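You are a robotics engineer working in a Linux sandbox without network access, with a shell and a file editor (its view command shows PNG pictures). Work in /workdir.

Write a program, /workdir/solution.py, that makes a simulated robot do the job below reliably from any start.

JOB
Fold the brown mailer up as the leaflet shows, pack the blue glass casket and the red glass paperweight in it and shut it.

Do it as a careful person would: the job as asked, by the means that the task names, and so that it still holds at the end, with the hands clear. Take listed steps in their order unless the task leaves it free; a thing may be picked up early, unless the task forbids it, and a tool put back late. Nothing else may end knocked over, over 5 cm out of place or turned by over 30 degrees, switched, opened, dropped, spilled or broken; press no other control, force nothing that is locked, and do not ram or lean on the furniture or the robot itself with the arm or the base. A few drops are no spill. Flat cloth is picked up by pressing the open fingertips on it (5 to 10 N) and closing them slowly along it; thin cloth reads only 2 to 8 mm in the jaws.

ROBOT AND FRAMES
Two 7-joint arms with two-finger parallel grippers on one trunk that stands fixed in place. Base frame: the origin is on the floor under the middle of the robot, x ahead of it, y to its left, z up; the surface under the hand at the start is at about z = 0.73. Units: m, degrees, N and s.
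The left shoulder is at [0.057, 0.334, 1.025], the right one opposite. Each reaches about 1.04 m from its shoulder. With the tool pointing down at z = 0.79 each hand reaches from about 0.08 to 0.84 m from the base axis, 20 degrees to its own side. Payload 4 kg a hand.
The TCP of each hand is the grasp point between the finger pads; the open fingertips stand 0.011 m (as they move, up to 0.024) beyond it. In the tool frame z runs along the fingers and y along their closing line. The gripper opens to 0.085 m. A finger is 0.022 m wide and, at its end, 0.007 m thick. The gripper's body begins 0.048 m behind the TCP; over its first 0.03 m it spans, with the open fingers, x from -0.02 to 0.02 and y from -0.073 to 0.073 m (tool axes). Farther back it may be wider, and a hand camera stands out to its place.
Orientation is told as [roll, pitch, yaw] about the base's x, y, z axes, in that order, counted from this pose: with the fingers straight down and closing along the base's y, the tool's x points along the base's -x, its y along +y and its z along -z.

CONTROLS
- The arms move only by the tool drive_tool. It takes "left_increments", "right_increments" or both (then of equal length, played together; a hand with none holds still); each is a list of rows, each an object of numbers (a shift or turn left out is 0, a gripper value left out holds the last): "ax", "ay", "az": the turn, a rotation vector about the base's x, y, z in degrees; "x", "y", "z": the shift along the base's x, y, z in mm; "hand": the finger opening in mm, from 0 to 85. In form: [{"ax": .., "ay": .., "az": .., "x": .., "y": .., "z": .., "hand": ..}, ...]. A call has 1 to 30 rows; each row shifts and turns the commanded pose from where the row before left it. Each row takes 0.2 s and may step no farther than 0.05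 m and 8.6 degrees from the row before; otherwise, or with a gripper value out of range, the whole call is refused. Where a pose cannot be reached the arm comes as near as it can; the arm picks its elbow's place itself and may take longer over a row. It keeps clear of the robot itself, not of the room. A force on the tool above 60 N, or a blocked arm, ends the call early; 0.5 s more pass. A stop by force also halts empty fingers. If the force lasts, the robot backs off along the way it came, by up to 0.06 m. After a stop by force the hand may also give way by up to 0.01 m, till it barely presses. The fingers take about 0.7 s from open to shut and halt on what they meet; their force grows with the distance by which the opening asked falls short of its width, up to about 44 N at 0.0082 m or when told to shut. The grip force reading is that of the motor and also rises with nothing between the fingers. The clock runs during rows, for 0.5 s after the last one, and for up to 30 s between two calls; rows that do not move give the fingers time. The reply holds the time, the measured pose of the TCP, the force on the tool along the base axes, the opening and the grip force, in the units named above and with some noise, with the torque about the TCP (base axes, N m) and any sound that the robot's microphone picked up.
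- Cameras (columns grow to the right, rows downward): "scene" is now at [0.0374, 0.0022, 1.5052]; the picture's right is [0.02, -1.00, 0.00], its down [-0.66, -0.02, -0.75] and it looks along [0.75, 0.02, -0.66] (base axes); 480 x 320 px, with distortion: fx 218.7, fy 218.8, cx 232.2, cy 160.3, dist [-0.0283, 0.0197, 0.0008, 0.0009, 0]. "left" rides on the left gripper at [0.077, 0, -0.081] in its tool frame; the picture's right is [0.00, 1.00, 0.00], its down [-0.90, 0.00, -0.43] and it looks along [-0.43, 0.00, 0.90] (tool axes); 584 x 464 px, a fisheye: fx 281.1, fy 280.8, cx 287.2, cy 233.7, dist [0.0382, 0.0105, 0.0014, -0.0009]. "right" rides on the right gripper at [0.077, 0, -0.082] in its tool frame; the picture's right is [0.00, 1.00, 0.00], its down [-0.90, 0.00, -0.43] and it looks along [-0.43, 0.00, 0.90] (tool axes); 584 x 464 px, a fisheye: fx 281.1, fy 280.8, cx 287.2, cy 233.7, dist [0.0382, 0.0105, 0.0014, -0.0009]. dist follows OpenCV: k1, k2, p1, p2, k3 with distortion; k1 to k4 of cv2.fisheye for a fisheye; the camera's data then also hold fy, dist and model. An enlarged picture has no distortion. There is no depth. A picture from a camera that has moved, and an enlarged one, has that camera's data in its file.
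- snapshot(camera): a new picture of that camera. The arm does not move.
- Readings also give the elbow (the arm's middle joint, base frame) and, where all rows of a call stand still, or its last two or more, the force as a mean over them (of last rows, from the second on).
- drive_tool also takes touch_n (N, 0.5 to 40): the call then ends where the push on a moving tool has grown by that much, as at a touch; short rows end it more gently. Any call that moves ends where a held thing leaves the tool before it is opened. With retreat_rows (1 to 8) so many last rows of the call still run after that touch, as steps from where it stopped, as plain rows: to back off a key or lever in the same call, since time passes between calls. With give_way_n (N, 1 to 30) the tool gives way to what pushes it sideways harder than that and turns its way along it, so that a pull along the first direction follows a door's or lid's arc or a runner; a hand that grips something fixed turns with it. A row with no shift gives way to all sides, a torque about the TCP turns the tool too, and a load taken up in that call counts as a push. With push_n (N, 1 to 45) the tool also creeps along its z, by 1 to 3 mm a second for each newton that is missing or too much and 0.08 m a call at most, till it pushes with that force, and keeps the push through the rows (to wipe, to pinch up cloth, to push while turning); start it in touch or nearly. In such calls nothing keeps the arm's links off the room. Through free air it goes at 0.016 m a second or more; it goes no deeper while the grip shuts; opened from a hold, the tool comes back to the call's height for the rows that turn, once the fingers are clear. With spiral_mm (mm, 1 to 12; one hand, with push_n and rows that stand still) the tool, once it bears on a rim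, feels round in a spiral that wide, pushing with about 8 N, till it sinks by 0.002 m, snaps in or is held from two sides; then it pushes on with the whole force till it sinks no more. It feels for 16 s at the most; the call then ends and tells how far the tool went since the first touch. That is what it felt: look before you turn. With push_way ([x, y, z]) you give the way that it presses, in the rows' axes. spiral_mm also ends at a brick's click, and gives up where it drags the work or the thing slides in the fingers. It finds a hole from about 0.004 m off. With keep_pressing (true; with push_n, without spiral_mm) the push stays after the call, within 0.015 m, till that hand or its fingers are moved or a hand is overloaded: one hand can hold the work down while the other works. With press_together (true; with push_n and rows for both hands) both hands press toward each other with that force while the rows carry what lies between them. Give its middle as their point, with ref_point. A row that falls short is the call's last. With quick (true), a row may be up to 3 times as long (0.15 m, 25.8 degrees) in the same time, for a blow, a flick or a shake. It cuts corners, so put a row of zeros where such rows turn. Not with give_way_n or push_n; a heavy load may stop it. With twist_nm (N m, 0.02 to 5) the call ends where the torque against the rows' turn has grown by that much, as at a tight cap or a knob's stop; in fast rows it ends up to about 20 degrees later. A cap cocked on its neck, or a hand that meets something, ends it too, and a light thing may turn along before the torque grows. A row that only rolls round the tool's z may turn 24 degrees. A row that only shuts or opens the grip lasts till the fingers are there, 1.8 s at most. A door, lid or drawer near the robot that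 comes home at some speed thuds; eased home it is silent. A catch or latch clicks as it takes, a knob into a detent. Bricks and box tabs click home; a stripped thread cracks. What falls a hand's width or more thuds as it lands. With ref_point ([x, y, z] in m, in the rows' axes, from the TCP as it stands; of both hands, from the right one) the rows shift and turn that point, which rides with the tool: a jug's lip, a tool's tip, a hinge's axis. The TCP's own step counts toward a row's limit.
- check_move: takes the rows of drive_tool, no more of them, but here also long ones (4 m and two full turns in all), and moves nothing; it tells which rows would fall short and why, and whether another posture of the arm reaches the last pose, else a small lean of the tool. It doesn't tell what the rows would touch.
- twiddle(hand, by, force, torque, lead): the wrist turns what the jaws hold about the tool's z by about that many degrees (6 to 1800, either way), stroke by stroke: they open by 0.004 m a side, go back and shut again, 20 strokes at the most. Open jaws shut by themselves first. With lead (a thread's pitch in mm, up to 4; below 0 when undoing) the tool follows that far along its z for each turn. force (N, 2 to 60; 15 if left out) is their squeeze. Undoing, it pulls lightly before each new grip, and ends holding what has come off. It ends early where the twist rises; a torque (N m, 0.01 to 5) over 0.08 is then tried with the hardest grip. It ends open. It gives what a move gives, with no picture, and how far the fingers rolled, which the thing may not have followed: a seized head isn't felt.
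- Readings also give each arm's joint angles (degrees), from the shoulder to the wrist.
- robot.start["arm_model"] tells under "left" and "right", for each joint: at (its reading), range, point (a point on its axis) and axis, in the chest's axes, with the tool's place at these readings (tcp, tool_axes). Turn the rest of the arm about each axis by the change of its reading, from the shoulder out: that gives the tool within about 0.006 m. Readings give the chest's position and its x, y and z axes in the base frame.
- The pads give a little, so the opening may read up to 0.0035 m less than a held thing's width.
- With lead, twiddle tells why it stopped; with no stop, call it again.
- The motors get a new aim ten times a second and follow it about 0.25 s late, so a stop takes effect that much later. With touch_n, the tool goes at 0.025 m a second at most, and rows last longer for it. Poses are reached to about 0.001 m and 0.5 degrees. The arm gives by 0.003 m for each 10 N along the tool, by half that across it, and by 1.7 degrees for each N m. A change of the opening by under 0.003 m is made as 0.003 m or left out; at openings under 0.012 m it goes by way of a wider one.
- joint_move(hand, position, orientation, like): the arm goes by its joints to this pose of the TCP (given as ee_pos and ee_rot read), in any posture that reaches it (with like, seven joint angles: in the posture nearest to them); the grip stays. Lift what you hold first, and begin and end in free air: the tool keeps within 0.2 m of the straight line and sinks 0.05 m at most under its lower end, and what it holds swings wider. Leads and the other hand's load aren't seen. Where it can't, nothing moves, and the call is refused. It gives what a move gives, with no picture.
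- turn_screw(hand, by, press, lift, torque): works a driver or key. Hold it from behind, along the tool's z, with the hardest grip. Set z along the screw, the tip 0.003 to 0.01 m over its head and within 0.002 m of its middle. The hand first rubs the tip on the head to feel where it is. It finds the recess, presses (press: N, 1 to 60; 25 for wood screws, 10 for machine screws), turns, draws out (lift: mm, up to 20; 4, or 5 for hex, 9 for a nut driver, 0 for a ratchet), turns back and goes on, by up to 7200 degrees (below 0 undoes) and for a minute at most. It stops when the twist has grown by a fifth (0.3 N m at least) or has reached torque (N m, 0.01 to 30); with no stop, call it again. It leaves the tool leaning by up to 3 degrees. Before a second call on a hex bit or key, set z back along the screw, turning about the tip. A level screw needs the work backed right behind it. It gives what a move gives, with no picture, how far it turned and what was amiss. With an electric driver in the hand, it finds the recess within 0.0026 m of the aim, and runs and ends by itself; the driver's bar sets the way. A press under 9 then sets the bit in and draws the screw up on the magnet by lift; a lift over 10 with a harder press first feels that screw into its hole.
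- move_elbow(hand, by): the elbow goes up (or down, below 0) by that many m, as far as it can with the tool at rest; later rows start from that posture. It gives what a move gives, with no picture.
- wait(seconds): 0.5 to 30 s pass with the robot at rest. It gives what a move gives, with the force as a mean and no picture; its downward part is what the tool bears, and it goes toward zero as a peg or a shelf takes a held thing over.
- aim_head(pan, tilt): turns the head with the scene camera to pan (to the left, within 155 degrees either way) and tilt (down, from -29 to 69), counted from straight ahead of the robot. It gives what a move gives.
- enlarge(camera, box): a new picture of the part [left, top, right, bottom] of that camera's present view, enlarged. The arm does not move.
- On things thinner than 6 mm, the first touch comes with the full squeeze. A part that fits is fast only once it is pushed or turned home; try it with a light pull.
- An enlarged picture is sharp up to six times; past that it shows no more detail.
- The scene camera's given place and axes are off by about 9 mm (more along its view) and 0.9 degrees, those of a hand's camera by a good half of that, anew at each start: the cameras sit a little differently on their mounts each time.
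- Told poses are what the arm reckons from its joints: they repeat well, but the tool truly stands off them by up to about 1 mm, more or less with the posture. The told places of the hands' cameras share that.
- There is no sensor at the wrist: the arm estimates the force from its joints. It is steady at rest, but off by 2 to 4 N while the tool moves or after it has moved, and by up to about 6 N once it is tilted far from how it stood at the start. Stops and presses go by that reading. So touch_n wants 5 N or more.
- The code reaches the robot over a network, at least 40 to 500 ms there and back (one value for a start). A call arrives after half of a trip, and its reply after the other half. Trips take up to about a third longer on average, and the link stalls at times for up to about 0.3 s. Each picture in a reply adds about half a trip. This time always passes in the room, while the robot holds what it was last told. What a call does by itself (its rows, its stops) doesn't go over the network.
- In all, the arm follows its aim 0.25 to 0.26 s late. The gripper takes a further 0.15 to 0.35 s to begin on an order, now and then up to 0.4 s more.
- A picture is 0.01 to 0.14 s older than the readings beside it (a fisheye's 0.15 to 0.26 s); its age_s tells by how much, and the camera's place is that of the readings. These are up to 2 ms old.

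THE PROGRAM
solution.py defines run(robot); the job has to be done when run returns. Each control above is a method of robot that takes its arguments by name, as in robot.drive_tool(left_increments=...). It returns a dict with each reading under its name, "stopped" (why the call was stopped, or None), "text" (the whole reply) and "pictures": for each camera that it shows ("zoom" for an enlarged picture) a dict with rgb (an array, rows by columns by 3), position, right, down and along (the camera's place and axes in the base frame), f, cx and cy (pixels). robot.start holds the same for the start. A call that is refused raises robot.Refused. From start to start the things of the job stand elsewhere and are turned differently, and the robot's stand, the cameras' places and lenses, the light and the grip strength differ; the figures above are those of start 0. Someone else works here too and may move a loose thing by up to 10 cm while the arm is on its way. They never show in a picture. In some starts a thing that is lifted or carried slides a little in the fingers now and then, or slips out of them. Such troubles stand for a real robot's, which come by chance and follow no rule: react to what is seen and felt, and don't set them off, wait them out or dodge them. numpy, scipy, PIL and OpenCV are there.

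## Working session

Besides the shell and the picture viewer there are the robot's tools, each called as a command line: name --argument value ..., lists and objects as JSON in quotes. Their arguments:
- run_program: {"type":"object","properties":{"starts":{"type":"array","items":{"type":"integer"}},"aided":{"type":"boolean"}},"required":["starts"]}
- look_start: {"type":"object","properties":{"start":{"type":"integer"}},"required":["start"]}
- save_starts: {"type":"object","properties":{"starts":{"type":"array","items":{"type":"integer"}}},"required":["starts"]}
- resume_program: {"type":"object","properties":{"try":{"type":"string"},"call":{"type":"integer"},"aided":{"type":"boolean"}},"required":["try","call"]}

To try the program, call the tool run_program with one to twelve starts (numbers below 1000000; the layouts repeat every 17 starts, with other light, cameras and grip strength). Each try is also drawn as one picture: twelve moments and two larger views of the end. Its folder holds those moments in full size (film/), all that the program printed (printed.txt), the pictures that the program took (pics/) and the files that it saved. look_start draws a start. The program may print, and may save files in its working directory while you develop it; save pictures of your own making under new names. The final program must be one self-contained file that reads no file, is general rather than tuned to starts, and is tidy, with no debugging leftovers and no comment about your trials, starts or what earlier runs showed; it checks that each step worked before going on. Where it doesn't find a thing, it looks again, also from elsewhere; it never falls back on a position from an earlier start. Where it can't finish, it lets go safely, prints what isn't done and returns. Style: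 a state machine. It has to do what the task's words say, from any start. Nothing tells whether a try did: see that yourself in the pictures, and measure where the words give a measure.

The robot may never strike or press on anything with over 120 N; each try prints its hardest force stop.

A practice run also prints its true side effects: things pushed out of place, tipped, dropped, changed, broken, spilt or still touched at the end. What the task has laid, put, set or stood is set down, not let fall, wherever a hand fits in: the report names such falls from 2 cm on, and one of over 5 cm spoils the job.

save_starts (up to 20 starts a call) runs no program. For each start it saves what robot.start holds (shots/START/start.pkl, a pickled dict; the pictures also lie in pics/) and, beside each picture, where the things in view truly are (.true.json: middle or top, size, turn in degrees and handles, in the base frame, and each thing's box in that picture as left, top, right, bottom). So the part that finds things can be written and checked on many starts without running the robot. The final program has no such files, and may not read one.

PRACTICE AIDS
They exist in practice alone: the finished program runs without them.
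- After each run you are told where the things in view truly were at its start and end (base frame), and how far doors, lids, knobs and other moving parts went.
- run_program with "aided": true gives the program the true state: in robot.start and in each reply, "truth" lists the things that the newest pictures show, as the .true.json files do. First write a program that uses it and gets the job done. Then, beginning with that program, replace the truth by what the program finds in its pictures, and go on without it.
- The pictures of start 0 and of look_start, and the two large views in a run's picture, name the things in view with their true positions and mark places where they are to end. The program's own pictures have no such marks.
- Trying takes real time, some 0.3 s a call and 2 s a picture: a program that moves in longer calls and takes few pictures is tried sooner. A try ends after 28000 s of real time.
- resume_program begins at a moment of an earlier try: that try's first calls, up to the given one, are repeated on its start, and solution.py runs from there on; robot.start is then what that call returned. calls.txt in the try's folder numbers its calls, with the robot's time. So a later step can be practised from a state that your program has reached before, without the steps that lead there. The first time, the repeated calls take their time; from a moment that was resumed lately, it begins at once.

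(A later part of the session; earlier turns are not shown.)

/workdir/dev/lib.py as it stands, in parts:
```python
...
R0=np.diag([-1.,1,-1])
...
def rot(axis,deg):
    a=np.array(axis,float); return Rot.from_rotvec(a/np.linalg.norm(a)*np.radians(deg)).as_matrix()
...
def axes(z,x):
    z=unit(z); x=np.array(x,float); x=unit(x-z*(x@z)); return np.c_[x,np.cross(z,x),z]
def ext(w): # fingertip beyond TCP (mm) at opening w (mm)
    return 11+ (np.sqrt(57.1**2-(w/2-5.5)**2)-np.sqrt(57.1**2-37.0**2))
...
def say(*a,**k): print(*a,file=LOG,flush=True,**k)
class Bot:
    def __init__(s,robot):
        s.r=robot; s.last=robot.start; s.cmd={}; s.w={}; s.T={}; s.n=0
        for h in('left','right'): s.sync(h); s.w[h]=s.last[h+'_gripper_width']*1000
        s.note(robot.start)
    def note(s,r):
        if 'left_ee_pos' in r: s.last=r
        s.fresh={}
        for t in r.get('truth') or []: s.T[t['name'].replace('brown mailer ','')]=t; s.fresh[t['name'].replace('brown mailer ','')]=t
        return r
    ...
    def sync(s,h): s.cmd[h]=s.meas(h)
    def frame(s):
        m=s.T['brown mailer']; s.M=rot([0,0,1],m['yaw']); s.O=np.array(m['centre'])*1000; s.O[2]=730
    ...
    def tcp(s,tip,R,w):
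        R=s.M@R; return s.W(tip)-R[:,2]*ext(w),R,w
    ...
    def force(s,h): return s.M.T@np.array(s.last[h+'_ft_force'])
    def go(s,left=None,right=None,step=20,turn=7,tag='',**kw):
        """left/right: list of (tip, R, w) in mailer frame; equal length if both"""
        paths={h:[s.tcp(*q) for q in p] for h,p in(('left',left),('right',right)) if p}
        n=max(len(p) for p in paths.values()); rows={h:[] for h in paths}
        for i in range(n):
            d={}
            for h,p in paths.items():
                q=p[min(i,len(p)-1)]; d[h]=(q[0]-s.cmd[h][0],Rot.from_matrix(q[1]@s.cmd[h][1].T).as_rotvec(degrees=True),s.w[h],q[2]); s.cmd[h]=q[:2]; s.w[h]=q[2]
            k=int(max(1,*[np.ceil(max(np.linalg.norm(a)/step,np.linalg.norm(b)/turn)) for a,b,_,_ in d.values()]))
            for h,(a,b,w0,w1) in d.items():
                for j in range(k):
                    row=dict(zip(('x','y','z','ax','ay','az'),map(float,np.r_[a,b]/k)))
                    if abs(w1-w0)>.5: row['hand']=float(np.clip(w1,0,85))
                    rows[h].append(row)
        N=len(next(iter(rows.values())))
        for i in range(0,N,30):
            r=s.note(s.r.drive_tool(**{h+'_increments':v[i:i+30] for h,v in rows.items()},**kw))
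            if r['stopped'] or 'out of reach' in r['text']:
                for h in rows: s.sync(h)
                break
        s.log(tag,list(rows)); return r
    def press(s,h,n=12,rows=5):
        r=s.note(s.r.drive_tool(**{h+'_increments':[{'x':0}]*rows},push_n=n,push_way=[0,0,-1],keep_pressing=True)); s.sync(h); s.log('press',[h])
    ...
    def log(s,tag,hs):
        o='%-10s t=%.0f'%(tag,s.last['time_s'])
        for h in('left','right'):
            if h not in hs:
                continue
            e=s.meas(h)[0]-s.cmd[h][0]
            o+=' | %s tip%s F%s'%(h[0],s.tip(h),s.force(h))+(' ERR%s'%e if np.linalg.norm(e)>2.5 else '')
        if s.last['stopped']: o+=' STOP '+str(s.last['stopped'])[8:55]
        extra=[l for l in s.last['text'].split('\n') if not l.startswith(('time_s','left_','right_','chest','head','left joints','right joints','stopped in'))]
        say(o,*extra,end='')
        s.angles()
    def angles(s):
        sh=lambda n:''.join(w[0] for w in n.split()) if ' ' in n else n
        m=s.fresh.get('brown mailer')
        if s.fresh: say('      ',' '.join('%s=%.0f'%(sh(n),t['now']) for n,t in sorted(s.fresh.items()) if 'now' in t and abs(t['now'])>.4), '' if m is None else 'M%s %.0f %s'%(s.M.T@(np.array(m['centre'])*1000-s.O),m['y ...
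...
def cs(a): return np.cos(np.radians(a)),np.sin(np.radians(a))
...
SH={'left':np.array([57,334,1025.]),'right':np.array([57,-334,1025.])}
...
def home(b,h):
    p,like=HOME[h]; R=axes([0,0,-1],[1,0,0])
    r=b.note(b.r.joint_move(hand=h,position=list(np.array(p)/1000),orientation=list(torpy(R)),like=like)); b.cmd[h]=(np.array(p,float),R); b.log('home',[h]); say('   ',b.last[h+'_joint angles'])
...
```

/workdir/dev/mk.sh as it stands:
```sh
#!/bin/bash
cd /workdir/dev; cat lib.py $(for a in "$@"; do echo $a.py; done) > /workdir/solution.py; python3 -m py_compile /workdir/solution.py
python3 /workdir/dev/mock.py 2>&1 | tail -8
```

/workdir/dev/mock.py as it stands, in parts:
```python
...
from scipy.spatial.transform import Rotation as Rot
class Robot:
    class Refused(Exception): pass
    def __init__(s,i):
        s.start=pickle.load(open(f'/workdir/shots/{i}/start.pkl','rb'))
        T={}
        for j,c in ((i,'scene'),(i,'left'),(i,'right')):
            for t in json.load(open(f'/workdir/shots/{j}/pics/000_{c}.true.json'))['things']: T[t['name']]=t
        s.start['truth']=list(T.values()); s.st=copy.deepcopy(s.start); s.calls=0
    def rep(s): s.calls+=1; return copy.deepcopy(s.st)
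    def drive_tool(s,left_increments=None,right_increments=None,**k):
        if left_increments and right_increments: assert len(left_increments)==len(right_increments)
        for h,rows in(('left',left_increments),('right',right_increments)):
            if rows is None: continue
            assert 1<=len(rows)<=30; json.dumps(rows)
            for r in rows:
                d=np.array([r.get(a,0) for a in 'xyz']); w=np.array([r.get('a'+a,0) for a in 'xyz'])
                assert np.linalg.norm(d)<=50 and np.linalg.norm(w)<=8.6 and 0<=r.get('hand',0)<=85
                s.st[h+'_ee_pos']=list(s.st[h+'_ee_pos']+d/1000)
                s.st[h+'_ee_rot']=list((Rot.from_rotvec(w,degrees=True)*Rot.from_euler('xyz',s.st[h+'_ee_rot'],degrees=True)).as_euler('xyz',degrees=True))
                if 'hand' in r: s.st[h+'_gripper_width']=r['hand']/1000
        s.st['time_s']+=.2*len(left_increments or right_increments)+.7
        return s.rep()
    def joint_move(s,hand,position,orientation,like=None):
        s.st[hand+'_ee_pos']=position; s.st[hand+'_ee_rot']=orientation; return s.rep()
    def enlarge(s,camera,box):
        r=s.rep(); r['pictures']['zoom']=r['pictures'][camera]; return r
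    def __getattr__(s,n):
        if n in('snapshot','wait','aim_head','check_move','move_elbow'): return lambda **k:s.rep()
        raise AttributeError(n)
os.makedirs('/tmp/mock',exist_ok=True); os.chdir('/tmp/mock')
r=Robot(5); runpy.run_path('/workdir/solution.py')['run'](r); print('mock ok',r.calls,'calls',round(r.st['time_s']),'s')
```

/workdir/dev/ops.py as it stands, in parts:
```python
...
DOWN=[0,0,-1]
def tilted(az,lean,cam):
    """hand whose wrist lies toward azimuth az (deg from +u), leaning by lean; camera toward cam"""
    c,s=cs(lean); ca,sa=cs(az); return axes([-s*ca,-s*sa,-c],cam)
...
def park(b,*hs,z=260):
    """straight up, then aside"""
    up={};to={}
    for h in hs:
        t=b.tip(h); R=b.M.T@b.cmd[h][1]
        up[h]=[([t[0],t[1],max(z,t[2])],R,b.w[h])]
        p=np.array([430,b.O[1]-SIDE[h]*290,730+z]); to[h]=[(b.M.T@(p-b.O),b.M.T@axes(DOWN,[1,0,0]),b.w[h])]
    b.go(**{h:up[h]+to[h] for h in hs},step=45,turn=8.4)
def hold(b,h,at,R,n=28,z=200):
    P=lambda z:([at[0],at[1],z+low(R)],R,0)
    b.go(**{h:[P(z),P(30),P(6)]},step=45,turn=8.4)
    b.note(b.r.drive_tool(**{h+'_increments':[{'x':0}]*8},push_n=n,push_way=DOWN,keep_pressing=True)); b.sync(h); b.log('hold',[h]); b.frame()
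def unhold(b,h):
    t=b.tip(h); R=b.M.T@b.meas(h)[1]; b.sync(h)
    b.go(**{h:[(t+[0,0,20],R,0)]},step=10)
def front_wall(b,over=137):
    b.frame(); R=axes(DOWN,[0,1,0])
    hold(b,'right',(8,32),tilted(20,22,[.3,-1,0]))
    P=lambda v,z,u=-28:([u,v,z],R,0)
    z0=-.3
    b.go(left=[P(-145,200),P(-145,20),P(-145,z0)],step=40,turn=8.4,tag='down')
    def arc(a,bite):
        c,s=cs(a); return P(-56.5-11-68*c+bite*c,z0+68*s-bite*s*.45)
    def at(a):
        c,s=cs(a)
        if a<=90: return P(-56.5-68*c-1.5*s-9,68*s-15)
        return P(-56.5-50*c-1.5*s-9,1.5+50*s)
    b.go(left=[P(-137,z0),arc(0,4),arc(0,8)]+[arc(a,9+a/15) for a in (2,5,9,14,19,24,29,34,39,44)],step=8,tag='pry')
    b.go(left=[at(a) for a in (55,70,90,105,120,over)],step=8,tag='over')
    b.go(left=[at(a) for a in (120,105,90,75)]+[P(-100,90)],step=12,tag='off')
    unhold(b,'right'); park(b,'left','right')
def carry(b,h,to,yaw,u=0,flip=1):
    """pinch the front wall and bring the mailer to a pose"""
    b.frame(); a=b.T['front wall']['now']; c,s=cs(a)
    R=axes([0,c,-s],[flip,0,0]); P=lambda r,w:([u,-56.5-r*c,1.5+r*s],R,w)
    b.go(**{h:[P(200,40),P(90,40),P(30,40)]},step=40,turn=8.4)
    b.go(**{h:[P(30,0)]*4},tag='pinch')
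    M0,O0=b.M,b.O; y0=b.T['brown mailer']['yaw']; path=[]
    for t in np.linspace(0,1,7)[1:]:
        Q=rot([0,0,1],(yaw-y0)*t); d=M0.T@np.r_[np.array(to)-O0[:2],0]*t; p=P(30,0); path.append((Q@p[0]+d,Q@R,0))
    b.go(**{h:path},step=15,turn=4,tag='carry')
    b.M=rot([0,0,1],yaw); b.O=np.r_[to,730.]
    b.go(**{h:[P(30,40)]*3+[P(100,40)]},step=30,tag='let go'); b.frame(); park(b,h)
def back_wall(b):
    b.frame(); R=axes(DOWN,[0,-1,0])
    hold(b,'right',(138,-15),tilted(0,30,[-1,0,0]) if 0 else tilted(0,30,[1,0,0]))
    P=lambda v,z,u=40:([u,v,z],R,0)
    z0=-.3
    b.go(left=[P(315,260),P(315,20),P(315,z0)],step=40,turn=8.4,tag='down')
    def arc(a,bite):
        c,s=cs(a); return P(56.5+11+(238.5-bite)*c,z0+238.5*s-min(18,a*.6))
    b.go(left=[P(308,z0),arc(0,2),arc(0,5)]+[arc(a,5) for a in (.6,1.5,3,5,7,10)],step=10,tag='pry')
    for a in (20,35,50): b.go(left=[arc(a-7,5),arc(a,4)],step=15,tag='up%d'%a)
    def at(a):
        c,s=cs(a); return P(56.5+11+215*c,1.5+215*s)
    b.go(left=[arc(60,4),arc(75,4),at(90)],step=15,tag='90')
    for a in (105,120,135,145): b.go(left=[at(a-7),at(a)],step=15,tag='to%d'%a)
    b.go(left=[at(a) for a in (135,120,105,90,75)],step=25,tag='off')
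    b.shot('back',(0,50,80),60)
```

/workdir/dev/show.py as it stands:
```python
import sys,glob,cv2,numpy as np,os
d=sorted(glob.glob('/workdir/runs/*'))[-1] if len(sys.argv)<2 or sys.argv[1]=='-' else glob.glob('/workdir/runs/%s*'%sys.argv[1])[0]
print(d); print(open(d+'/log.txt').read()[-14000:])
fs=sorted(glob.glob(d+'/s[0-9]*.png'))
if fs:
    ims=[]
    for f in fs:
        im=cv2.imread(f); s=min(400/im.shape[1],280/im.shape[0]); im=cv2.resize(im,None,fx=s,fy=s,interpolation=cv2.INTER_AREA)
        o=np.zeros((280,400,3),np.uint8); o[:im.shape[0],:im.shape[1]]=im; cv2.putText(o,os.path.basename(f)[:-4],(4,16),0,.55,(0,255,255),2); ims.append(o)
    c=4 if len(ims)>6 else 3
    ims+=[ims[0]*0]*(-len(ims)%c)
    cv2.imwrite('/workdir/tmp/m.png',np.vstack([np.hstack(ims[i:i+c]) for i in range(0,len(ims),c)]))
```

```bash
cd /workdir; python3 dev/show.py | cut -c1-250
```

```text
/workdir/runs/019_start5
home       t=9 | l tip[-204.   -55.7  258.7] F[-1.8  1.   0.8]        M[0. 0. 1.] -93 0
    [-21.2, 11.9, -8.4, 102.3, 1.8, 66.0, 12.4]
home       t=17 | r tip[534.1 -16.8 259.2] F[-0.6 -1.1  2.1]        M[0. 0. 1.] -93 0
    [-1.9, 10.4, -4.1, 103.9, 0.9, 65.9, -2.4]
           t=23 | r tip[ 23.5  30.7 204.6] F[ 1.1 -0.9 -0.6] right hand out of reach, approached as far as the arm can: row 20 (row 20: joint 7 at its end (1 is at the shoulder); short by 0.015 m and 5.0 degrees)        M[0. 0. 1.] -93 0
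hold       t=26 | r tip[ 23.9  30.4 156.3] F[-0.5 -2.9  0. ]        M[0. 0. 1.] -93 0
down       t=29 | l tip[ -27.6 -145.5   -0.2] F[ 0.1 -0.3  1.6]        M[0. 0. 1.] -93 0
pry        t=32 | l tip[ -27.6 -108.    43.6] F[0.1 0.3 0.2]        M[0.5 9.  2. ] -94 0
over       t=36 | l tip[-29.3 -30.8  35.1] F[-4.2 -5.1  2.6]        M[0.5 9.  2. ] -94 0
off        t=39 | l tip[ -27.9 -100.9   90. ] F[-1.3  1.4 -0.1]        M[0.5 9.  2. ] -94 0
           t=40 | r tip[ 24.   30.7 161.7] F[-0.4 -1.3 -1.2]        M[0.5 9.  2. ] -94 0
           t=42 | l tip[ -27.6 -100.7  217.9] F[-1.4  0.2 -0.5] | r tip[ 25.   29.3 223.3] F[-0.2  0.9  0.5] right hand out of reach, approached as far as the arm can: row 3 (row 3: joint 7 at its end (1 is at the shoulder); short by 0.012 m and 1.0 
        M[0.5 9.  2. ] -94 0
           t=45 | l tip[ -33.9 -154.4  145.5] F[-0.9  1.8  2.4] left hand out of reach, approached as far as the arm can: row 5 (row 5: joint 4 at its end (1 is at the shoulder); short by 0.004 m and 2.0 degrees)        M[0. 0. 2.] -94 0
pinch      t=46 | l tip[ -34.4 -153.7  143.4] F[-0.3  0.4  3.2] left hand out of reach, approached as far as the arm can: row 1 (row 1: joint 4 at its end (1 is at the shoulder); short by 0.014 m and 6.0 degrees)        M[0. 0. 2.] -94 0
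carry      t=47 | l tip[ -34.1 -152.9  142.8] F[-1.7  1.3  2.7] left hand out of reach, approached as far as the arm can: row 1 (row 1: joint 4 at its end (1 is at the shoulder); short by 0.007 m and 3.0 degrees)        M[0. 0. 2.] -94 0
let go     t=50 | l tip[-60.5 -88.   99.3] F[-0.1  3.6  4.3] left hand out of reach, approached as far as the arm can: row 4 (row 4: the arm would meet the other arm; short by 0.016 m and 6.0 degrees)        M[50.6  6.1  2. ] -94 0
           t=53 | l tip[-286.3  -63.9  260. ] F[-0.1 -1.6 -1.6]        M[0. 0. 2.] -94 0
           t=57 | r tip[138.3 -15.1  11.9] F[ 0.3 -2.7 -0.9]        M[0. 0. 2.] -94 0
hold       t=59 | r tip[137.5 -15.2   7.4] F[ 6.7 -6.3 27.2]       rwt=1 M[-1.  -0.1  2. ] -94 0
down       t=64 | l tip[-15.1 248.5 260. ] F[-2.  -0.9  0.9] left hand out of reach, approached as far as the arm can: row 18 (row 18: joint 4 at its end (1 is at the shoulder); short by 0.015 m and 5.0 degrees)       rwt=1 M[0. 0. 2.] -94 0
pry        t=70 | l tip[ 28.9 295.6  46. ] F[-0.3  0.2  1. ] left hand out of reach, approached as far as the arm can: row 24 (row 24: joint 7 at its end (1 is at the shoulder); short by 0.01 m and 1.0 degrees)       rwt=1 M[0. 0. 2.] -94 0
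up20       t=72 | l tip[ 31.5 294.6  45.2] F[-1.8 -0.4  0.6] left hand out of reach, approached as far as the arm can: row 1 (row 1: joint 7 at its end (1 is at the shoulder); short by 0.009 m and 4.0 degrees)       rwt=1 M[0. 0. 2.] -94 0
up35       t=74 | l tip[ 41.  259.8 118.3] F[-1.3  0.5 -1.1]       rwt=1 M[0. 0. 2.] -94 0
up50       t=76 | l tip[ 40.  218.4 164. ] F[-0.8  0.4  2.2]       rwt=1 M[0. 0. 2.] -94 0
90         t=80 | l tip[ 40.4  69.  216.2] F[-0.8 -0.7  1.6]       rwt=1 M[0. 0. 2.] -94 0
to105      t=81 | l tip[ 39.7  13.2 209.5] F[-0.4  0.2  0.4]       rwt=1 M[0. 0. 2.] -94 0
to120      t=83 | l tip[ 39.8 -38.9 187.3] F[-0.7  1.   0.4]       rwt=1 M[0. 0. 2.] -94 0
to135      t=85 | l tip[ 39.9 -83.  153.2] F[-1.1  0.6  2. ]       rwt=1 M[0. 0. 2.] -94 0
to145      t=86 | l tip[  39.7 -106.4  125.4] F[-0.5  0.6  1.8] the left forearm leant on something, up to 11 N       rwt=1 M[0. 0. 2.] -94 0
off        t=90 | l tip[ 39.8 123.5 209.5] F[-1.  -0.9  1.9] the left forearm leant on something, up to 12 N       rwt=1 M[-0.1  1.   2. ] -94 0
       rwt=1 M[-0.1  1.   2. ] -94 0
```

```bash
cd /workdir; cat > dev/kin.py <<'E'
import numpy as np
from scipy.spatial.transform import Rotation as Rot
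class Arm:
    """Kinematics of one arm in the base frame (mm, degrees)."""
    def __init__(s,start,h):
        m=start['arm_model'][h]; C=np.array(start['chest axes']).T; o=np.array(start['chest position'])
        s.at=np.array(m['at']); s.lo,s.hi=np.array(m['range']).T
        s.pt=(np.array(m['point'])@C.T+o)*1000; s.ax=np.array(m['axis'])@C.T; s.ax/=np.linalg.norm(s.ax,axis=1)[:,None]
        s.tcp=(C@m['tcp']+o)*1000; s.R=Rot.from_matrix(C@np.array(m['tool_axes']).T).as_matrix()
    def fk(s,q):
        T=Rot.from_rotvec(s.ax*(np.array(q)-s.at)[:,None],degrees=True).as_matrix()
        A=np.eye(3); t=np.zeros(3); P=[];X=[]
        for Ti,p,a in zip(T,s.pt,s.ax):
            P.append(A@p+t); X.append(A@a); t=t+A@(p-Ti@p); A=A@Ti
        return A@s.tcp+t,A@s.R,np.array(P),np.array(X)
    def ik(s,q,p,R,spin=False):
        q=np.array(q,float); lo,hi=s.lo+2,s.hi-2
        if spin: lo[6],hi[6]=-720,720
        for i in range(60):
            p1,R1,P,X=s.fk(q); e=np.r_[(p-p1)/300,Rot.from_matrix(R@R1.T).as_rotvec()]
            if np.linalg.norm(e)<2e-3 and i: return q,True
            J=np.r_[np.cross(X,p1-P).T/300,X.T]; Ji=J.T@np.linalg.inv(J@J.T+1e-3*np.eye(6))
            g=np.zeros(7); g[2]=-q[2]*.02
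            for j in (1,4,5): g[j]-=np.sign(q[j])*max(0,abs(q[j])-hi[j]+12)*.5
            d=np.degrees(Ji@e)+(np.eye(7)-Ji@J)@g; q=np.clip(q+d*min(1,15/(abs(d).max()+1e-9)),lo,hi)
        return q,False
E
python3 - <<'E'
import re
s=open('/workdir/dev/mock.py').read()
s=s.replace("class Robot:","sys.path.insert(0,'/workdir/dev'); from kin import Arm\nR0=np.diag([-1.,1,-1])\nclass Robot:")
s=s.replace("s.st=copy.deepcopy(s.start); s.calls=0","s.st=copy.deepcopy(s.start); s.calls=0; s.arm={h:Arm(s.start,h) for h in('left','right')}")
s=s.replace("                if 'hand' in r:","                s.solve(h,s.st[h+'_joint angles'])\n                if 'hand' in r:")
s=s.replace("s.st[hand+'_ee_rot']=orientation; return","s.st[hand+'_ee_rot']=orientation; s.solve(hand,like or s.st[hand+'_joint angles']); return")
s=s.replace("    def enlarge","""    def solve(s,h,q):
        q,ok=s.arm[h].ik(q,np.array(s.st[h+'_ee_pos'])*1000,Rot.from_euler('xyz',s.st[h+'_ee_rot'],degrees=True).as_matrix()@R0); s.st[h+'_joint angles']=list(q.round(1))
        if not ok and getattr(s,'bad',0)!=s.calls:
            import traceback; s.bad=s.calls; print('UNREACH',h,np.round(s.st[h+'_ee_pos'],3),q.round(),[(f.name,f.lineno) for f in traceback.extract_stack() if 'solution' in f.filename][:3])
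    def enlarge""")
s=s.replace("r=Robot(5)","r=Robot(int(os.environ.get('S',5)))")
open('/workdir/dev/mock.py','w').write(s)
s=open('/workdir/dev/lib.py').read()
s=s.replace("s.r=robot; s.last","s.r=robot; s.arm={h:Arm(robot.start,h) for h in('left','right')} if 'arm_model' in robot.start else ARMS(); s.last")
s=s.replace("""                for h in rows: s.sync(h)
                break""","""                for h in rows: s.sync(h)
                if 'out of reach' in r['text']: s.log(tag,list(rows)); say(s.last['left_joint angles'],s.last['right_joint angles']); raise SystemError('reach')
                break""")
s=s.replace("    def press(s","""    def route(s,h,goal,n=8):
        '''poses (mailer frame) from the present one to goal, spinning the way joint 7 allows'''
        p0,R0_=s.cmd[h]; p1,R1,w=s.tcp(*goal); ax=np.cross(R0_[:,2],R1[:,2]); sw=ax/(np.linalg.norm(ax)+1e-9)*np.arccos(np.clip(R0_[:,2]@R1[:,2],-1,1))
        D=(Rot.from_rotvec(sw).as_matrix()@R0_).T@R1; tw=np.degrees(np.arctan2(D[1,0],D[0,0]))
        mk=lambda tw:[(p0+(p1-p0)*t,Rot.from_rotvec(sw*t).as_matrix()@R0_@rot([0,0,1],tw*t)) for t in np.arange(1,n+1)/n]
        q=s.last[h+'_joint angles']
        for p,R in mk(tw): q,ok=s.arm[h].ik(q,p,R,spin=True)
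        if abs(q[6])>180: tw-=360*np.sign(q[6])
        return [(s.M.T@(p+R[:,2]*ext(w)-s.O),s.M.T@R,w) for p,R in mk(tw)]
    def fly(s,**goals):
        s.go(**{h:s.route(h,g) for h,g in goals.items()},step=45,turn=8.4)
    def press(s""")
s=s.replace("class Bot:","def ARMS():\n    st=pickle.load(open('/workdir/shots/5/start.pkl','rb')); return {h:Arm(st,h) for h in('left','right')}\nclass Bot:")
s=s.replace("        say(o,*extra,end='')\n        s.angles()","        if not tag and not extra and not s.last['stopped']: return\n        say(o,*extra,end='')\n        s.angles()")
open('/workdir/dev/lib.py','w').write(s)
s=open('/workdir/dev/ops.py').read()
s=s.replace("b.go(**{h:up[h]+to[h] for h in hs},step=45,turn=8.4)","b.go(**up,step=45); b.fly(**{h:to[h][0] for h in hs})")
s=s.replace("b.go(**{h:[P(z),P(30),P(6)]},step=45,turn=8.4)","b.fly(**{h:P(z)}); b.go(**{h:[P(30),P(6)]},step=45)")
s=s.replace("b.go(left=[P(-145,200),","b.fly(left=P(-145,200)); b.go(left=[")
s=s.replace("b.go(**{h:[P(200,40),","b.fly(**{h:P(200,40)}); b.go(**{h:[")
s=s.replace("b.go(left=[P(315,260),","b.fly(left=P(315,130)); b.go(left=[")
s=s.replace("a=b.T['front wall']['now']","a=max(70,b.T['front wall']['now'])")
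open('/workdir/dev/ops.py','w').write(s)
E
sed -i 's/cat lib.py/cat kin.py lib.py/' dev/mk.sh; dev/mk.sh ops e12; python3 -c "
import sys,pickle; sys.path.insert(0,'/workdir/dev'); from kin import *
s=pickle.load(open('/workdir/shots/5/start.pkl','rb')); a=Arm(s,'left'); print(a.fk([-21.2, 11.9, -8.4, 102.3, 1.8, 66.0, 12.4])[:2])"
```

```text
UNREACH right [0.5 0.2 0.8] [  59.   62.   43.   63.  -63.   70. -173.] [('run', 221), ('front_wall', 189), ('park', 166)]
UNREACH right [0.5 0.2 1. ] [  61.   55.   64.   47.  -69.   96. -173.] [('run', 221), ('front_wall', 189), ('park', 166)]
UNREACH left [0.4 0.2 0.9] [ 11.   9. -11. 143.  43.  12.  30.] [('run', 222), ('carry', 194), ('go', 80)]
UNREACH left [0.4 0.2 0.8] [ 36.  32.  24. 143.  26. -16.  48.] [('run', 222), ('carry', 195), ('go', 80)]
UNREACH left [0.4 0.2 0.8] [ 31.  31.  14. 143.   1. -14.  68.] [('run', 222), ('carry', 199), ('go', 80)]
UNREACH left [0.8 0.2 0.9] [ 12.  79.  13.   4. -13. 109. 161.] [('run', 223), ('back_wall', 207), ('fly', 96)]
UNREACH left [0.8 0.2 0.8] [  9.  87.  31.   4. -35. 115. 159.] [('run', 223), ('back_wall', 207), ('go', 80)]
mock ok 40 calls 92 s
(array([420.01861099, 419.86207878, 999.11340647]), array([[ 9.99996132e-01, -2.66876337e-03, -7.83626945e-04],
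       [-2.66998099e-03, -9.99995224e-01, -1.55691073e-03],
       [-7.79468176e-04,  1.55899697e-03, -9.99998481e-01]]))
```

```bash
cd /workdir; python3 - <<'E'
s=open('/workdir/dev/ops.py').read()
s=s.replace("tilted(20,22,[.3,-1,0])","tilted(20,22,[-.3,1,0])")
s=s.replace("a=max(70,b.T['front wall']['now'])","a=90")
s=s.replace("    b.M=rot([0,0,1],yaw); b.O=np.r_[to,730.]\n","    b.M=rot([0,0,1],yaw); b.O=np.r_[to,730.]\n    if type(b.r).__module__=='__main__' and hasattr(b.r,'solve'): b.r.set_pose(b.O,yaw)\n")
open('/workdir/dev/ops.py','w').write(s)
s=open('/workdir/dev/mock.py').read()
s=s.replace("    def enlarge","""    def set_pose(s,O,yaw):
        for t in s.st['truth']:
            if t['name']=='brown mailer': t['centre']=list(O/1000); t['yaw']=yaw
    def enlarge""")
open('/workdir/dev/mock.py','w').write(s)
E
sed -i "s/if type(b.r).__module__=='__main__' and hasattr(b.r,'solve')/if 'solve' in dir(type(b.r))/" dev/ops.py; dev/mk.sh ops e12
```

```text
mock ok 38 calls 76 s
```

run_program --starts '[5]' --aided true

```text
start 5: the program crashed; ended at 83 s after 26 calls; force stops 0; side effects: post box right side is still touched; picture: runs/020_start5/film.png
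truly, at the start (base frame, m): brown mailer middle [0.465, 0.213, 0.731], turned -93.0 degrees; blue glass casket middle [0.581, -0.246, 0.752], turned -134.0 degrees; brown mailer inside top [0.469, 0.213, 0.733], turned -93.0 degrees; red glass paperweight middle [0.513, -0.166, 0.75], turned 124.0 degrees; brown mailer left back ear middle [0.561, 0.318, 0.731], turned to 0.0 degrees (shut 90.0, open 0.0); brown mailer left wall top middle [0.475, 0.373, 0.731], turned to 0.0 degrees (shut 90.0, open 0.0); brown mailer left lid wing middle [0.65, 0.304, 0.731], turned to 0.0 degrees (shut 90.0, open 0.0); brown mailer left inner wall middle [0.477, 0.409, 0.731], turned to 0.0 degrees (shut 90.0, open 0.0); brown mailer left outer wall middle [0.473, 0.335, 0.731], turned to -0.0 degrees (shut 90.0, open 0.0); brown mailer back wall middle [0.556, 0.208, 0.731], turned to -0.0 degrees (shut 90.0, open 0.0); brown mailer lid middle [0.645, 0.202, 0.731], turned to -0.0 degrees (shut 90.0, open 0.0); brown mailer left front ear middle [0.383, 0.328, 0.731], turned to -0.0 degrees (shut 90.0, open 0.0); brown mailer tuck flap middle [0.729, 0.197, 0.731], turned to -0.0 degrees (shut 90.0, open 0.0); brown mailer right inner wall middle [0.454, 0.017, 0.731], turned to 0.0 degrees (shut 90.0, open 0.0); order board middle [0.552, -0.212, 0.735], turned -140.0 degrees; brown mailer front wall middle [0.375, 0.218, 0.731], turned to 0.0 degrees (shut 90.0, open 0.0)
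truly, at the end (base frame, m): brown mailer middle [0.47, 0.216, 0.732], turned -94.0 degrees; blue glass casket middle [0.581, -0.246, 0.752], turned -134.0 degrees; brown mailer inside top [0.474, 0.216, 0.733], turned -94.0 degrees; red glass paperweight middle [0.513, -0.166, 0.75], turned 124.0 degrees; brown mailer right wall top middle [0.46, 0.057, 0.731], turned to 1.9 degrees (shut 90.0, open 0.0); brown mailer right outer wall middle [0.462, 0.094, 0.731], turned to -0.2 degrees (shut 90.0, open 0.0); brown mailer right inner wall middle [0.458, 0.02, 0.733], turned to -0.0 degrees (shut 90.0, open 0.0); brown mailer right front ear middle [0.374, 0.112, 0.732], turned to 0.0 degrees (shut 90.0, open 0.0); brown mailer right back ear middle [0.552, 0.101, 0.732], turned to 0.0 degrees (shut 90.0, open 0.0); mailer leaflet middle [0.878, 0.184, 0.863], turned -89.0 degrees; brown mailer tuck flap middle [0.734, 0.2, 0.732], turned to 0.0 degrees (shut 90.0, open 0.0); brown mailer front wall middle [0.38, 0.222, 0.732], turned to 0.0 degrees (shut 90.0, open 0.0); brown mailer back wall middle [0.561, 0.211, 0.732], turned to -0.1 degrees (shut 90.0, open 0.0); brown mailer lid middle [0.649, 0.205, 0.732], turned to -0.0 degrees (shut 90.0, open 0.0); brown mailer right lid wing middle [0.643, 0.103, 0.732], turned to 0.0 degrees (shut 90.0, open 0.0); brown mailer left lid wing middle [0.656, 0.307, 0.732], turned to -0.0 degrees (shut 90.0, open 0.0)
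truly, parts that move: brown mailer left back ear turns from 90 (shut) to 0 (open) degrees: 0 at the start, 0 to 0 on the way, 0 at the end; brown mailer left wall top turns from 90 (shut) to 0 (open) degrees: 0 at the start, 0 to 0 on the way, -0 at the end; brown mailer left lid wing turns from 90 (shut) to 0 (open) degrees: 0 at the start, 0 to 0 on the way, -0 at the end; brown mailer left inner wall turns from 90 (shut) to 0 (open) degrees: 0 at the start, 0 to 0 on the way, 0 at the end; brown mailer left outer wall turns from 90 (shut) to 0 (open) degrees: -0 at the start, -0 to -0 on the way, 0 at the end; brown mailer back wall turns from 90 (shut) to 0 (open) degrees: -0 at the start, -0.1 to 0.1 on the way, -0.1 at the end; brown mailer lid turns from 90 (shut) to 0 (open) degrees: -0 at the start, -0.1 to -0 on the way, -0 at the end; brown mailer left front ear turns from 90 (shut) to 0 (open) degrees: -0 at the start, -0 to -0 on the way, 0 at the end
Traceback (most recent call last):
  File "solution.py", line 224, in run
    back_wall(b)
    ~~~~~~~~~^^^
  File "solution.py", line 208, in back_wall
    b.fly(left=P(315,130)); b.go(left=[P(315,20),P(315,z0)],step=40,turn=8.4,tag='down')
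    ~~~~~^^^^^^^^^^^^^^^^^
  File "solution.py", line 96, in fly
    s.go(**{h:s.route(h,g) for h,g in goals.items()},step=45,turn=8.4)
    ~~~~^^^^^^^^^^^^^^^^^^^^^^^^^^^^^^^^^^^^^^^^^^^^^^^^^^^^^^^^^^^^^^
  File "solution.py", line 83, in go
    if 'out of reach' in r['text']: s.log(tag,list(rows)); say(s.last['left_joint angles'],s.last['right_joint angles']); raise SystemError('reach')
                                                                                                                          ^^^^^^^^^^^^^^^^^^^^^^^^^^
SystemError: reach
```

```bash
cd /workdir; python3 dev/show.py | cut -c1-250
```

```text
/workdir/runs/020_start5
home       t=9 | l tip[-204.   -55.7  258.7] F[-1.8  1.   0.8]        M[0. 0. 1.] -93 0
    [-21.2, 11.9, -8.4, 102.3, 1.8, 66.0, 12.4]
home       t=17 | r tip[534.1 -16.8 259.2] F[-0.6 -1.1  2.1]        M[0. 0. 1.] -93 0
    [-1.9, 10.4, -4.1, 103.9, 0.9, 65.9, -2.4]
hold       t=26 | r tip[ 5.1 34.9  2.8] F[ 7.2 -6.6 28.2]        M[-2.1  1.9  1. ] -93 0
down       t=31 | l tip[ -28.2 -143.8   -0.4] F[-0.1 -0.5  1.7]        M[0. 0. 1.] -93 0
pry        t=36 | l tip[ -27.7 -106.9   43.1] F[-0.9 -0.5 -0.4]        M[-2.3  4.9  1. ] -94 0
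over       t=39 | l tip[-27.8 -30.   35.4] F[-1.  -0.4  1.9]        M[-2.3  4.9  1. ] -94 0
off        t=42 | l tip[ -28.2 -100.    89.9] F[-1.1  0.1 -1.1]        M[-2.3  4.9  1. ] -94 0
        M[-0.1  2.   1. ] -94 0
pinch      t=58 | l tip[-30.7 -58.2  29.8] F[-0.8 -0.5  1.4]        M[0. 0. 1.] -94 0
carry      t=61 | l tip[-21.7 -95.2  30.4] F[-1.4  1.6  1. ]        M[0. 0. 1.] -94 0
let go     t=63 | l tip[-31.6 -57.1 100.4] F[-0.6 -0.3  0.7]        M[45.3  3.7  1. ] -94 0
hold       t=76 | r tip[140.8 -22.    7.8] F[ 2.9 -5.2 27.7]       rwt=2 M[-1.1  0.9  2. ] -94 0
           t=82 | l tip[ 19.9 289.8 137.5] F[-1.8 -1.   1.8] left hand out of reach, approached as far as the arm can: row 23 (row 23: joint 4 at its end (1 is at the shoulder); short by 0.009 m and 3.0 degrees)       rwt=2 M[0. 0. 2.] -94 0
[11.7, 75.2, -27.0, 3.6, 26.5, 101.3, 160.0] [16.0, 50.7, -23.8, 108.6, -55.7, 10.1, -68.7]
```

```bash
cd /workdir; python3 - <<'E'
s=open('/workdir/dev/ops.py').read()
s=s.replace("def hold(b,h,at,R,n=28,z=200):","def hold(b,h,at,R,n=28,z=200,brace=(0,0)):")
s=s.replace("push_n=n,push_way=DOWN,keep_pressing=True)); b.sync(h); b.log('hold',[h]); b.frame()","""push_n=n,push_way=DOWN,keep_pressing=True)); b.sync(h); b.log('hold',[h])
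    d=b.M@np.r_[(b.force(h)[:2]-brace)/1.8,0]/3
    b.note(b.r.drive_tool(**{h+'_increments':[{'x':d[0],'y':d[1]}]*3+[{'x':0}]*3},push_n=n,push_way=DOWN,keep_pressing=True)); b.sync(h); b.log('brace',[h]); b.frame()""")
s=s.replace("tilted(20,22,[-.3,1,0]))","tilted(20,22,[-.3,1,0]),brace=(0,6))")
open('/workdir/dev/ops.py','w').write(s)
E
cat > dev/e13.py <<'E'
def run(robot):
    b=Bot(robot); b.frame()
    for h in SH: home(b,h)
    hold(b,'right',(-5,32),tilted(20,22,[-.3,1,0]),brace=(0,6))
    R=axes(DOWN,[0,1,0]); P=lambda v,z,u=-28:([u,v,z],R,0)
    b.fly(left=P(-145,200))
    for z0,bite,ln,u,spin in ((-.3,6,0,-28,0),(-.3,9,0,-28,0),(-3,6,0,-28,0),(-3,9,0,-28,0),(1,9,0,-28,0),(-2,6,-5,-28,0),(-2,6,3,-28,0),(-2,6,0,-28,30),(-2,6,0,0,0),(-2,6,0,0,90)):
        b.frame(); say('== z0',z0,'bite',bite,'lean',ln,'u',u,'spin',spin)
        R=rot([1,0,0],ln)@rot([0,0,1],spin)@axes(DOWN,[0,1,0]); h=11*cs(spin)[0]+7*cs(spin)[1]; v=-124.5-h+(0 if u else 7 if spin==0 else 2); z0+=11*abs(cs(ln)[1])
        P=lambda v,z:([u,v,z],R,0)
        b.go(left=[P(v-8,20),P(v-8,z0),P(v-1,z0)],step=20,tag='down')
        b.go(left=[P(v+bite,z0)],step=4,tag='bite')
        b.go(left=[P(v+bite+.3,z0+3),P(v+bite+1,z0+8),P(v+bite+2,z0+15)],step=4,tag='lift')
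        b.go(left=[P(v-8,z0+15)],step=20)
E
dev/mk.sh ops e13
```

```text
mock ok 47 calls 71 s
```

run_program --starts '[5]' --aided true

```text
start 5: the program ran to its end; ended at 92 s after 47 calls; force stops 0; side effects: post box is still touched; picture: runs/021_start5/film.png
truly, at the start (base frame, m): brown mailer middle [0.465, 0.213, 0.731], turned -93.0 degrees; blue glass casket middle [0.581, -0.246, 0.752], turned -134.0 degrees; brown mailer inside top [0.469, 0.213, 0.733], turned -93.0 degrees; red glass paperweight middle [0.513, -0.166, 0.75], turned 124.0 degrees; brown mailer left back ear middle [0.561, 0.318, 0.731], turned to 0.0 degrees (shut 90.0, open 0.0); brown mailer left wall top middle [0.475, 0.373, 0.731], turned to 0.0 degrees (shut 90.0, open 0.0); brown mailer left lid wing middle [0.65, 0.304, 0.731], turned to 0.0 degrees (shut 90.0, open 0.0); brown mailer left inner wall middle [0.477, 0.409, 0.731], turned to 0.0 degrees (shut 90.0, open 0.0); brown mailer left outer wall middle [0.473, 0.335, 0.731], turned to -0.0 degrees (shut 90.0, open 0.0); brown mailer back wall middle [0.556, 0.208, 0.731], turned to -0.0 degrees (shut 90.0, open 0.0); brown mailer lid middle [0.645, 0.202, 0.731], turned to -0.0 degrees (shut 90.0, open 0.0); brown mailer left front ear middle [0.383, 0.328, 0.731], turned to -0.0 degrees (shut 90.0, open 0.0); brown mailer tuck flap middle [0.729, 0.197, 0.731], turned to -0.0 degrees (shut 90.0, open 0.0); brown mailer right inner wall middle [0.454, 0.017, 0.731], turned to 0.0 degrees (shut 90.0, open 0.0); order board middle [0.552, -0.212, 0.735], turned -140.0 degrees; brown mailer front wall middle [0.375, 0.218, 0.731], turned to 0.0 degrees (shut 90.0, open 0.0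)
truly, at the end (base frame, m): brown mailer middle [0.468, 0.215, 0.731], turned -94.0 degrees; blue glass casket middle [0.581, -0.246, 0.752], turned -134.0 degrees; brown mailer inside top [0.472, 0.215, 0.733], turned -94.0 degrees; red glass paperweight middle [0.513, -0.166, 0.75], turned 124.0 degrees; brown mailer back wall middle [0.559, 0.209, 0.731], turned to 0.0 degrees (shut 90.0, open 0.0); brown mailer front wall middle [0.378, 0.222, 0.731], turned to -0.0 degrees (shut 90.0, open 0.0); brown mailer right back ear middle [0.549, 0.099, 0.732], turned to 0.0 degrees (shut 90.0, open 0.0); brown mailer left front ear middle [0.388, 0.332, 0.732], turned to 0.0 degrees (shut 90.0, open 0.0); brown mailer right outer wall middle [0.46, 0.093, 0.732], turned to 0.0 degrees (shut 90.0, open 0.0); brown mailer right front ear middle [0.372, 0.112, 0.732], turned to 0.0 degrees (shut 90.0, open 0.0); brown mailer left back ear middle [0.565, 0.319, 0.732], turned to 0.0 degrees (shut 90.0, open 0.0); brown mailer left outer wall middle [0.477, 0.338, 0.732], turned to 0.1 degrees (shut 90.0, open 0.0); brown mailer lid middle [0.647, 0.202, 0.732], turned to -0.0 degrees (shut 90.0, open 0.0); brown mailer right wall top middle [0.457, 0.056, 0.732], turned to -0.0 degrees (shut 90.0, open 0.0); brown mailer left wall top middle [0.48, 0.375, 0.732], turned to -0.0 degrees (shut 90.0, open 0.0); brown mailer right lid wing middle [0.64, 0.1, 0.732], turned to -0.0 degrees (shut 90.0, open 0.0)
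truly, parts that move: brown mailer left back ear turns from 90 (shut) to 0 (open) degrees: 0 at the start, 0 to 0 on the way, 0 at the end; brown mailer left wall top turns from 90 (shut) to 0 (open) degrees: 0 at the start, 0 to 0 on the way, -0 at the end; brown mailer left lid wing turns from 90 (shut) to 0 (open) degrees: 0 at the start, 0 to 0 on the way, 0 at the end; brown mailer left inner wall turns from 90 (shut) to 0 (open) degrees: 0 at the start, 0 to 0 on the way, 0 at the end; brown mailer left outer wall turns from 90 (shut) to 0 (open) degrees: -0 at the start, -0 to 0.1 on the way, 0.1 at the end; brown mailer back wall turns from 90 (shut) to 0 (open) degrees: -0 at the start, -0 to -0 on the way, 0 at the end; brown mailer lid turns from 90 (shut) to 0 (open) degrees: -0 at the start, -0 to -0 on the way, -0 at the end; brown mailer left front ear turns from 90 (shut) to 0 (open) degrees: -0 at the start, -0 to -0 on the way, 0 at the end
```

```bash
cd /workdir; python3 dev/show.py | cut -c1-250
```

```text
/workdir/runs/021_start5
home       t=9 | l tip[-204.   -55.7  258.7] F[-1.8  1.   0.8]        M[0. 0. 1.] -93 0
    [-21.2, 11.9, -8.4, 102.3, 1.8, 66.0, 12.4]
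home       t=17 | r tip[534.1 -16.8 259.2] F[-0.6 -1.1  2.1]        M[0. 0. 1.] -93 0
    [-1.9, 10.4, -4.1, 103.9, 0.9, 65.9, -2.4]
hold       t=26 | r tip[-7.9 33.6  2.9] F[ 7.8 -5.8 26.7]        M[-2.1  1.9  1. ] -93 0
brace      t=28 | r tip[-8.  33.6  2.9] F[-0.9  1.  26.7]        M[-2.1  1.9  1. ] -93 0
== z0 -0.3 bite 6 lean 0 u -28 spin 0
down       t=34 | l tip[ -28.7 -136.7   -0.2] F[-0.8 -1.4  1.5]        M[0. 0. 1.] -93 0
bite       t=35 | l tip[ -28.6 -135.2   -0.3] F[-1.4 -9.2  1.7] ERR[-5.3  0.8 -0. ]        M[0. 0. 1.] -93 0
lift       t=37 | l tip[ -28.9 -133.7   13. ] F[-1.3 -8.3 -1.6] ERR[-5.7  1.2 -1.7]       fw=11 M[0. 0. 1.] -93 0
== z0 -0.3 bite 9 lean 0 u -28 spin 0
down       t=39 | l tip[ -27.9 -136.6   -0.2] F[-1.1  0.5  1. ]        M[0. 0. 1.] -93 0
bite       t=41 | l tip[ -28.7 -134.5   -0.2] F[  0.7 -11.4   3.1] ERR[-7.5  1.   0.1]        M[-0.1  1.   1. ] -94 0
lift       t=42 | l tip[ -28.9 -133.    12.8] F[ -0.9 -11.1  -2.6] ERR[-7.9  1.2 -1.9]       fw=11 M[-0.1  1.   1. ] -94 0
== z0 -3 bite 6 lean 0 u -28 spin 0
down       t=45 | l tip[ -28.5 -138.8   -0.6] F[-0.8 -5.4  9.4] ERR[-2.2  0.6  2.4]        M[0. 0. 1.] -94 0
bite       t=46 | l tip[ -28.7 -135.7   -0.5] F[  0.3 -10.8  12.2] ERR[-6.   1.   2.5]        M[0. 0. 1.] -94 0
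lift       t=48 | l tip[ -28.8 -134.7   10.4] F[-1.1 -8.1 -1.7] ERR[-6.7  1.2 -1.6]       fw=9 M[0. 0. 1.] -94 0
== z0 -3 bite 9 lean 0 u -28 spin 0
down       t=51 | l tip[ -27.9 -139.4   -0.4] F[-0.9 -4.1  8.3] ERR[-2.9  0.   2.6]        M[0. 0. 1.] -94 0
bite       t=52 | l tip[ -28.5 -135.8   -0.3] F[ -1.5 -12.7  11. ] ERR[-8.9  1.   2.7]        M[0. 0. 1.] -94 0
lift       t=54 | l tip[ -29.  -134.3   10.6] F[  0.1 -11.8  -1. ] ERR[-9.3  1.6 -1.4]       fw=9 M[0. 0. 1.] -94 0
== z0 1 bite 9 lean 0 u -28 spin 0
down       t=56 | l tip[ -27.7 -137.5    1.6] F[-1.  -0.8  1.3]        M[0. 0. 1.] -94 0
bite       t=58 | l tip[ -28.1 -135.1    1.1] F[  1.7 -11.4   4.3] ERR[-8.2  0.6  0.1]        M[0. 0. 1.] -94 0
lift       t=59 | l tip[ -28.5 -133.    15. ] F[-0.3 -8.  -0.2] ERR[-8.1  1.  -1. ]       fw=12 M[0. 0. 1.] -94 0
== z0 -2 bite 6 lean -5 u -28 spin 0
down       t=62 | l tip[ -28.  -137.4    0.6] F[ 0.5 -2.8  4.8]        M[0. 0. 1.] -94 0
bite       t=63 | l tip[ -28.3 -135.1    0.6] F[ 0.5 -8.7  6.9] ERR[-5.4  0.6  1.6]        M[0. 0. 1.] -94 0
lift       t=65 | l tip[ -28.2 -133.9   12.4] F[ 0.2 -7.3 -1.6] ERR[-6.1  0.6 -1.6]       fw=10 M[0. 0. 1.] -94 0
== z0 -2 bite 6 lean 3 u -28 spin 0
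down       t=68 | l tip[ -28.5 -138.5    0.1] F[ 0.2 -2.   4.5] ERR[-1.9  0.6  1.5]        M[0. 0. 1.] -94 0
bite       t=69 | l tip[ -28.7 -134.8   -0. ] F[ 0.7 -7.6  5.9] ERR[-5.1  0.9  1.4]        M[0. 0. 1.] -94 0
lift       t=70 | l tip[ -29.4 -133.6   12.9] F[-1.  -5.4 -1.6] ERR[-5.7  1.7 -0.7]       fw=10 M[0. 0. 1.] -94 0
== z0 -2 bite 6 lean 0 u -28 spin 30
down       t=74 | l tip[ -28.7 -141.4   -0.3] F[-1.2 -3.4  5.2] ERR[-2.8  0.9  1.7]        M[0. 0. 1.] -94 0
bite       t=75 | l tip[ -28.9 -136.1   -0.4] F[-0.9 -6.3  6.6] ERR[-4.3  1.2  1.6]        M[0. 0. 1.] -94 0
lift       t=76 | l tip[ -29.2 -134.5   11.9] F[-0.6 -4.9 -1.9] ERR[-4.6  1.5 -1.1]       fw=10 M[0. 0. 1.] -94 0
== z0 -2 bite 6 lean 0 u 0 spin 0
down       t=80 | l tip[  -1.  -132.8   -0.3] F[ 0.1 -4.6  4.4] ERR[-3.2  1.2  1.7]        M[0. 0. 1.] -94 0
bite       t=81 | l tip[  -0.9 -125.9   -0.3] F[ 0.3 -5.7  5. ] ERR[-3.3  1.1  1.7]        M[0. 0. 1.] -94 0
lift       t=83 | l tip[  -0.5 -122.    13.9] F[-1.1 -1.3  0.9]        M[0. 0. 1.] -94 0
== z0 -2 bite 6 lean 0 u 0 spin 90
down       t=88 | l tip[  -0.8 -134.6   -0.4] F[-1.9 -5.   7.5] ERR[-3.8  1.1  1.6]        M[0. 0. 1.] -94 0
bite       t=89 | l tip[  -1.3 -129.8   -0.4] F[ 0.1 -6.9  8.1] ERR[-5.9  1.7  1.6]        M[0. 0. 1.] -94 0
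lift       t=90 | l tip[  -1.2 -128.6   11.2] F[ 0.2 -4.8 -1.9] ERR[-6.7  1.7 -1.8]       fw=10 M[0. 0. 1.] -94 0
```

```bash
cd /workdir
sed -i 's|(b.force(h)\[:2\]-brace)/1.8|(b.force(h)[:2]-brace)/1.3|' dev/ops.py
sed -i "s|tilted(0,30,\[-1,0,0\]) if 0 else tilted(0,30,\[1,0,0\]))|tilted(0,30,[1,0,0]),brace=(0,-2))|" dev/ops.py
sed -i "s|    b.go(left=\[at(a) for a in (55,70|    if b.T['front wall']['now']<20: raise SystemError('pry')\n&|" dev/ops.py; dev/mk.sh ops e12 | tail -2
```

```text
                                    ^^^^^^^^^^^^^^^^^^^^^^^^
SystemError: pry
```

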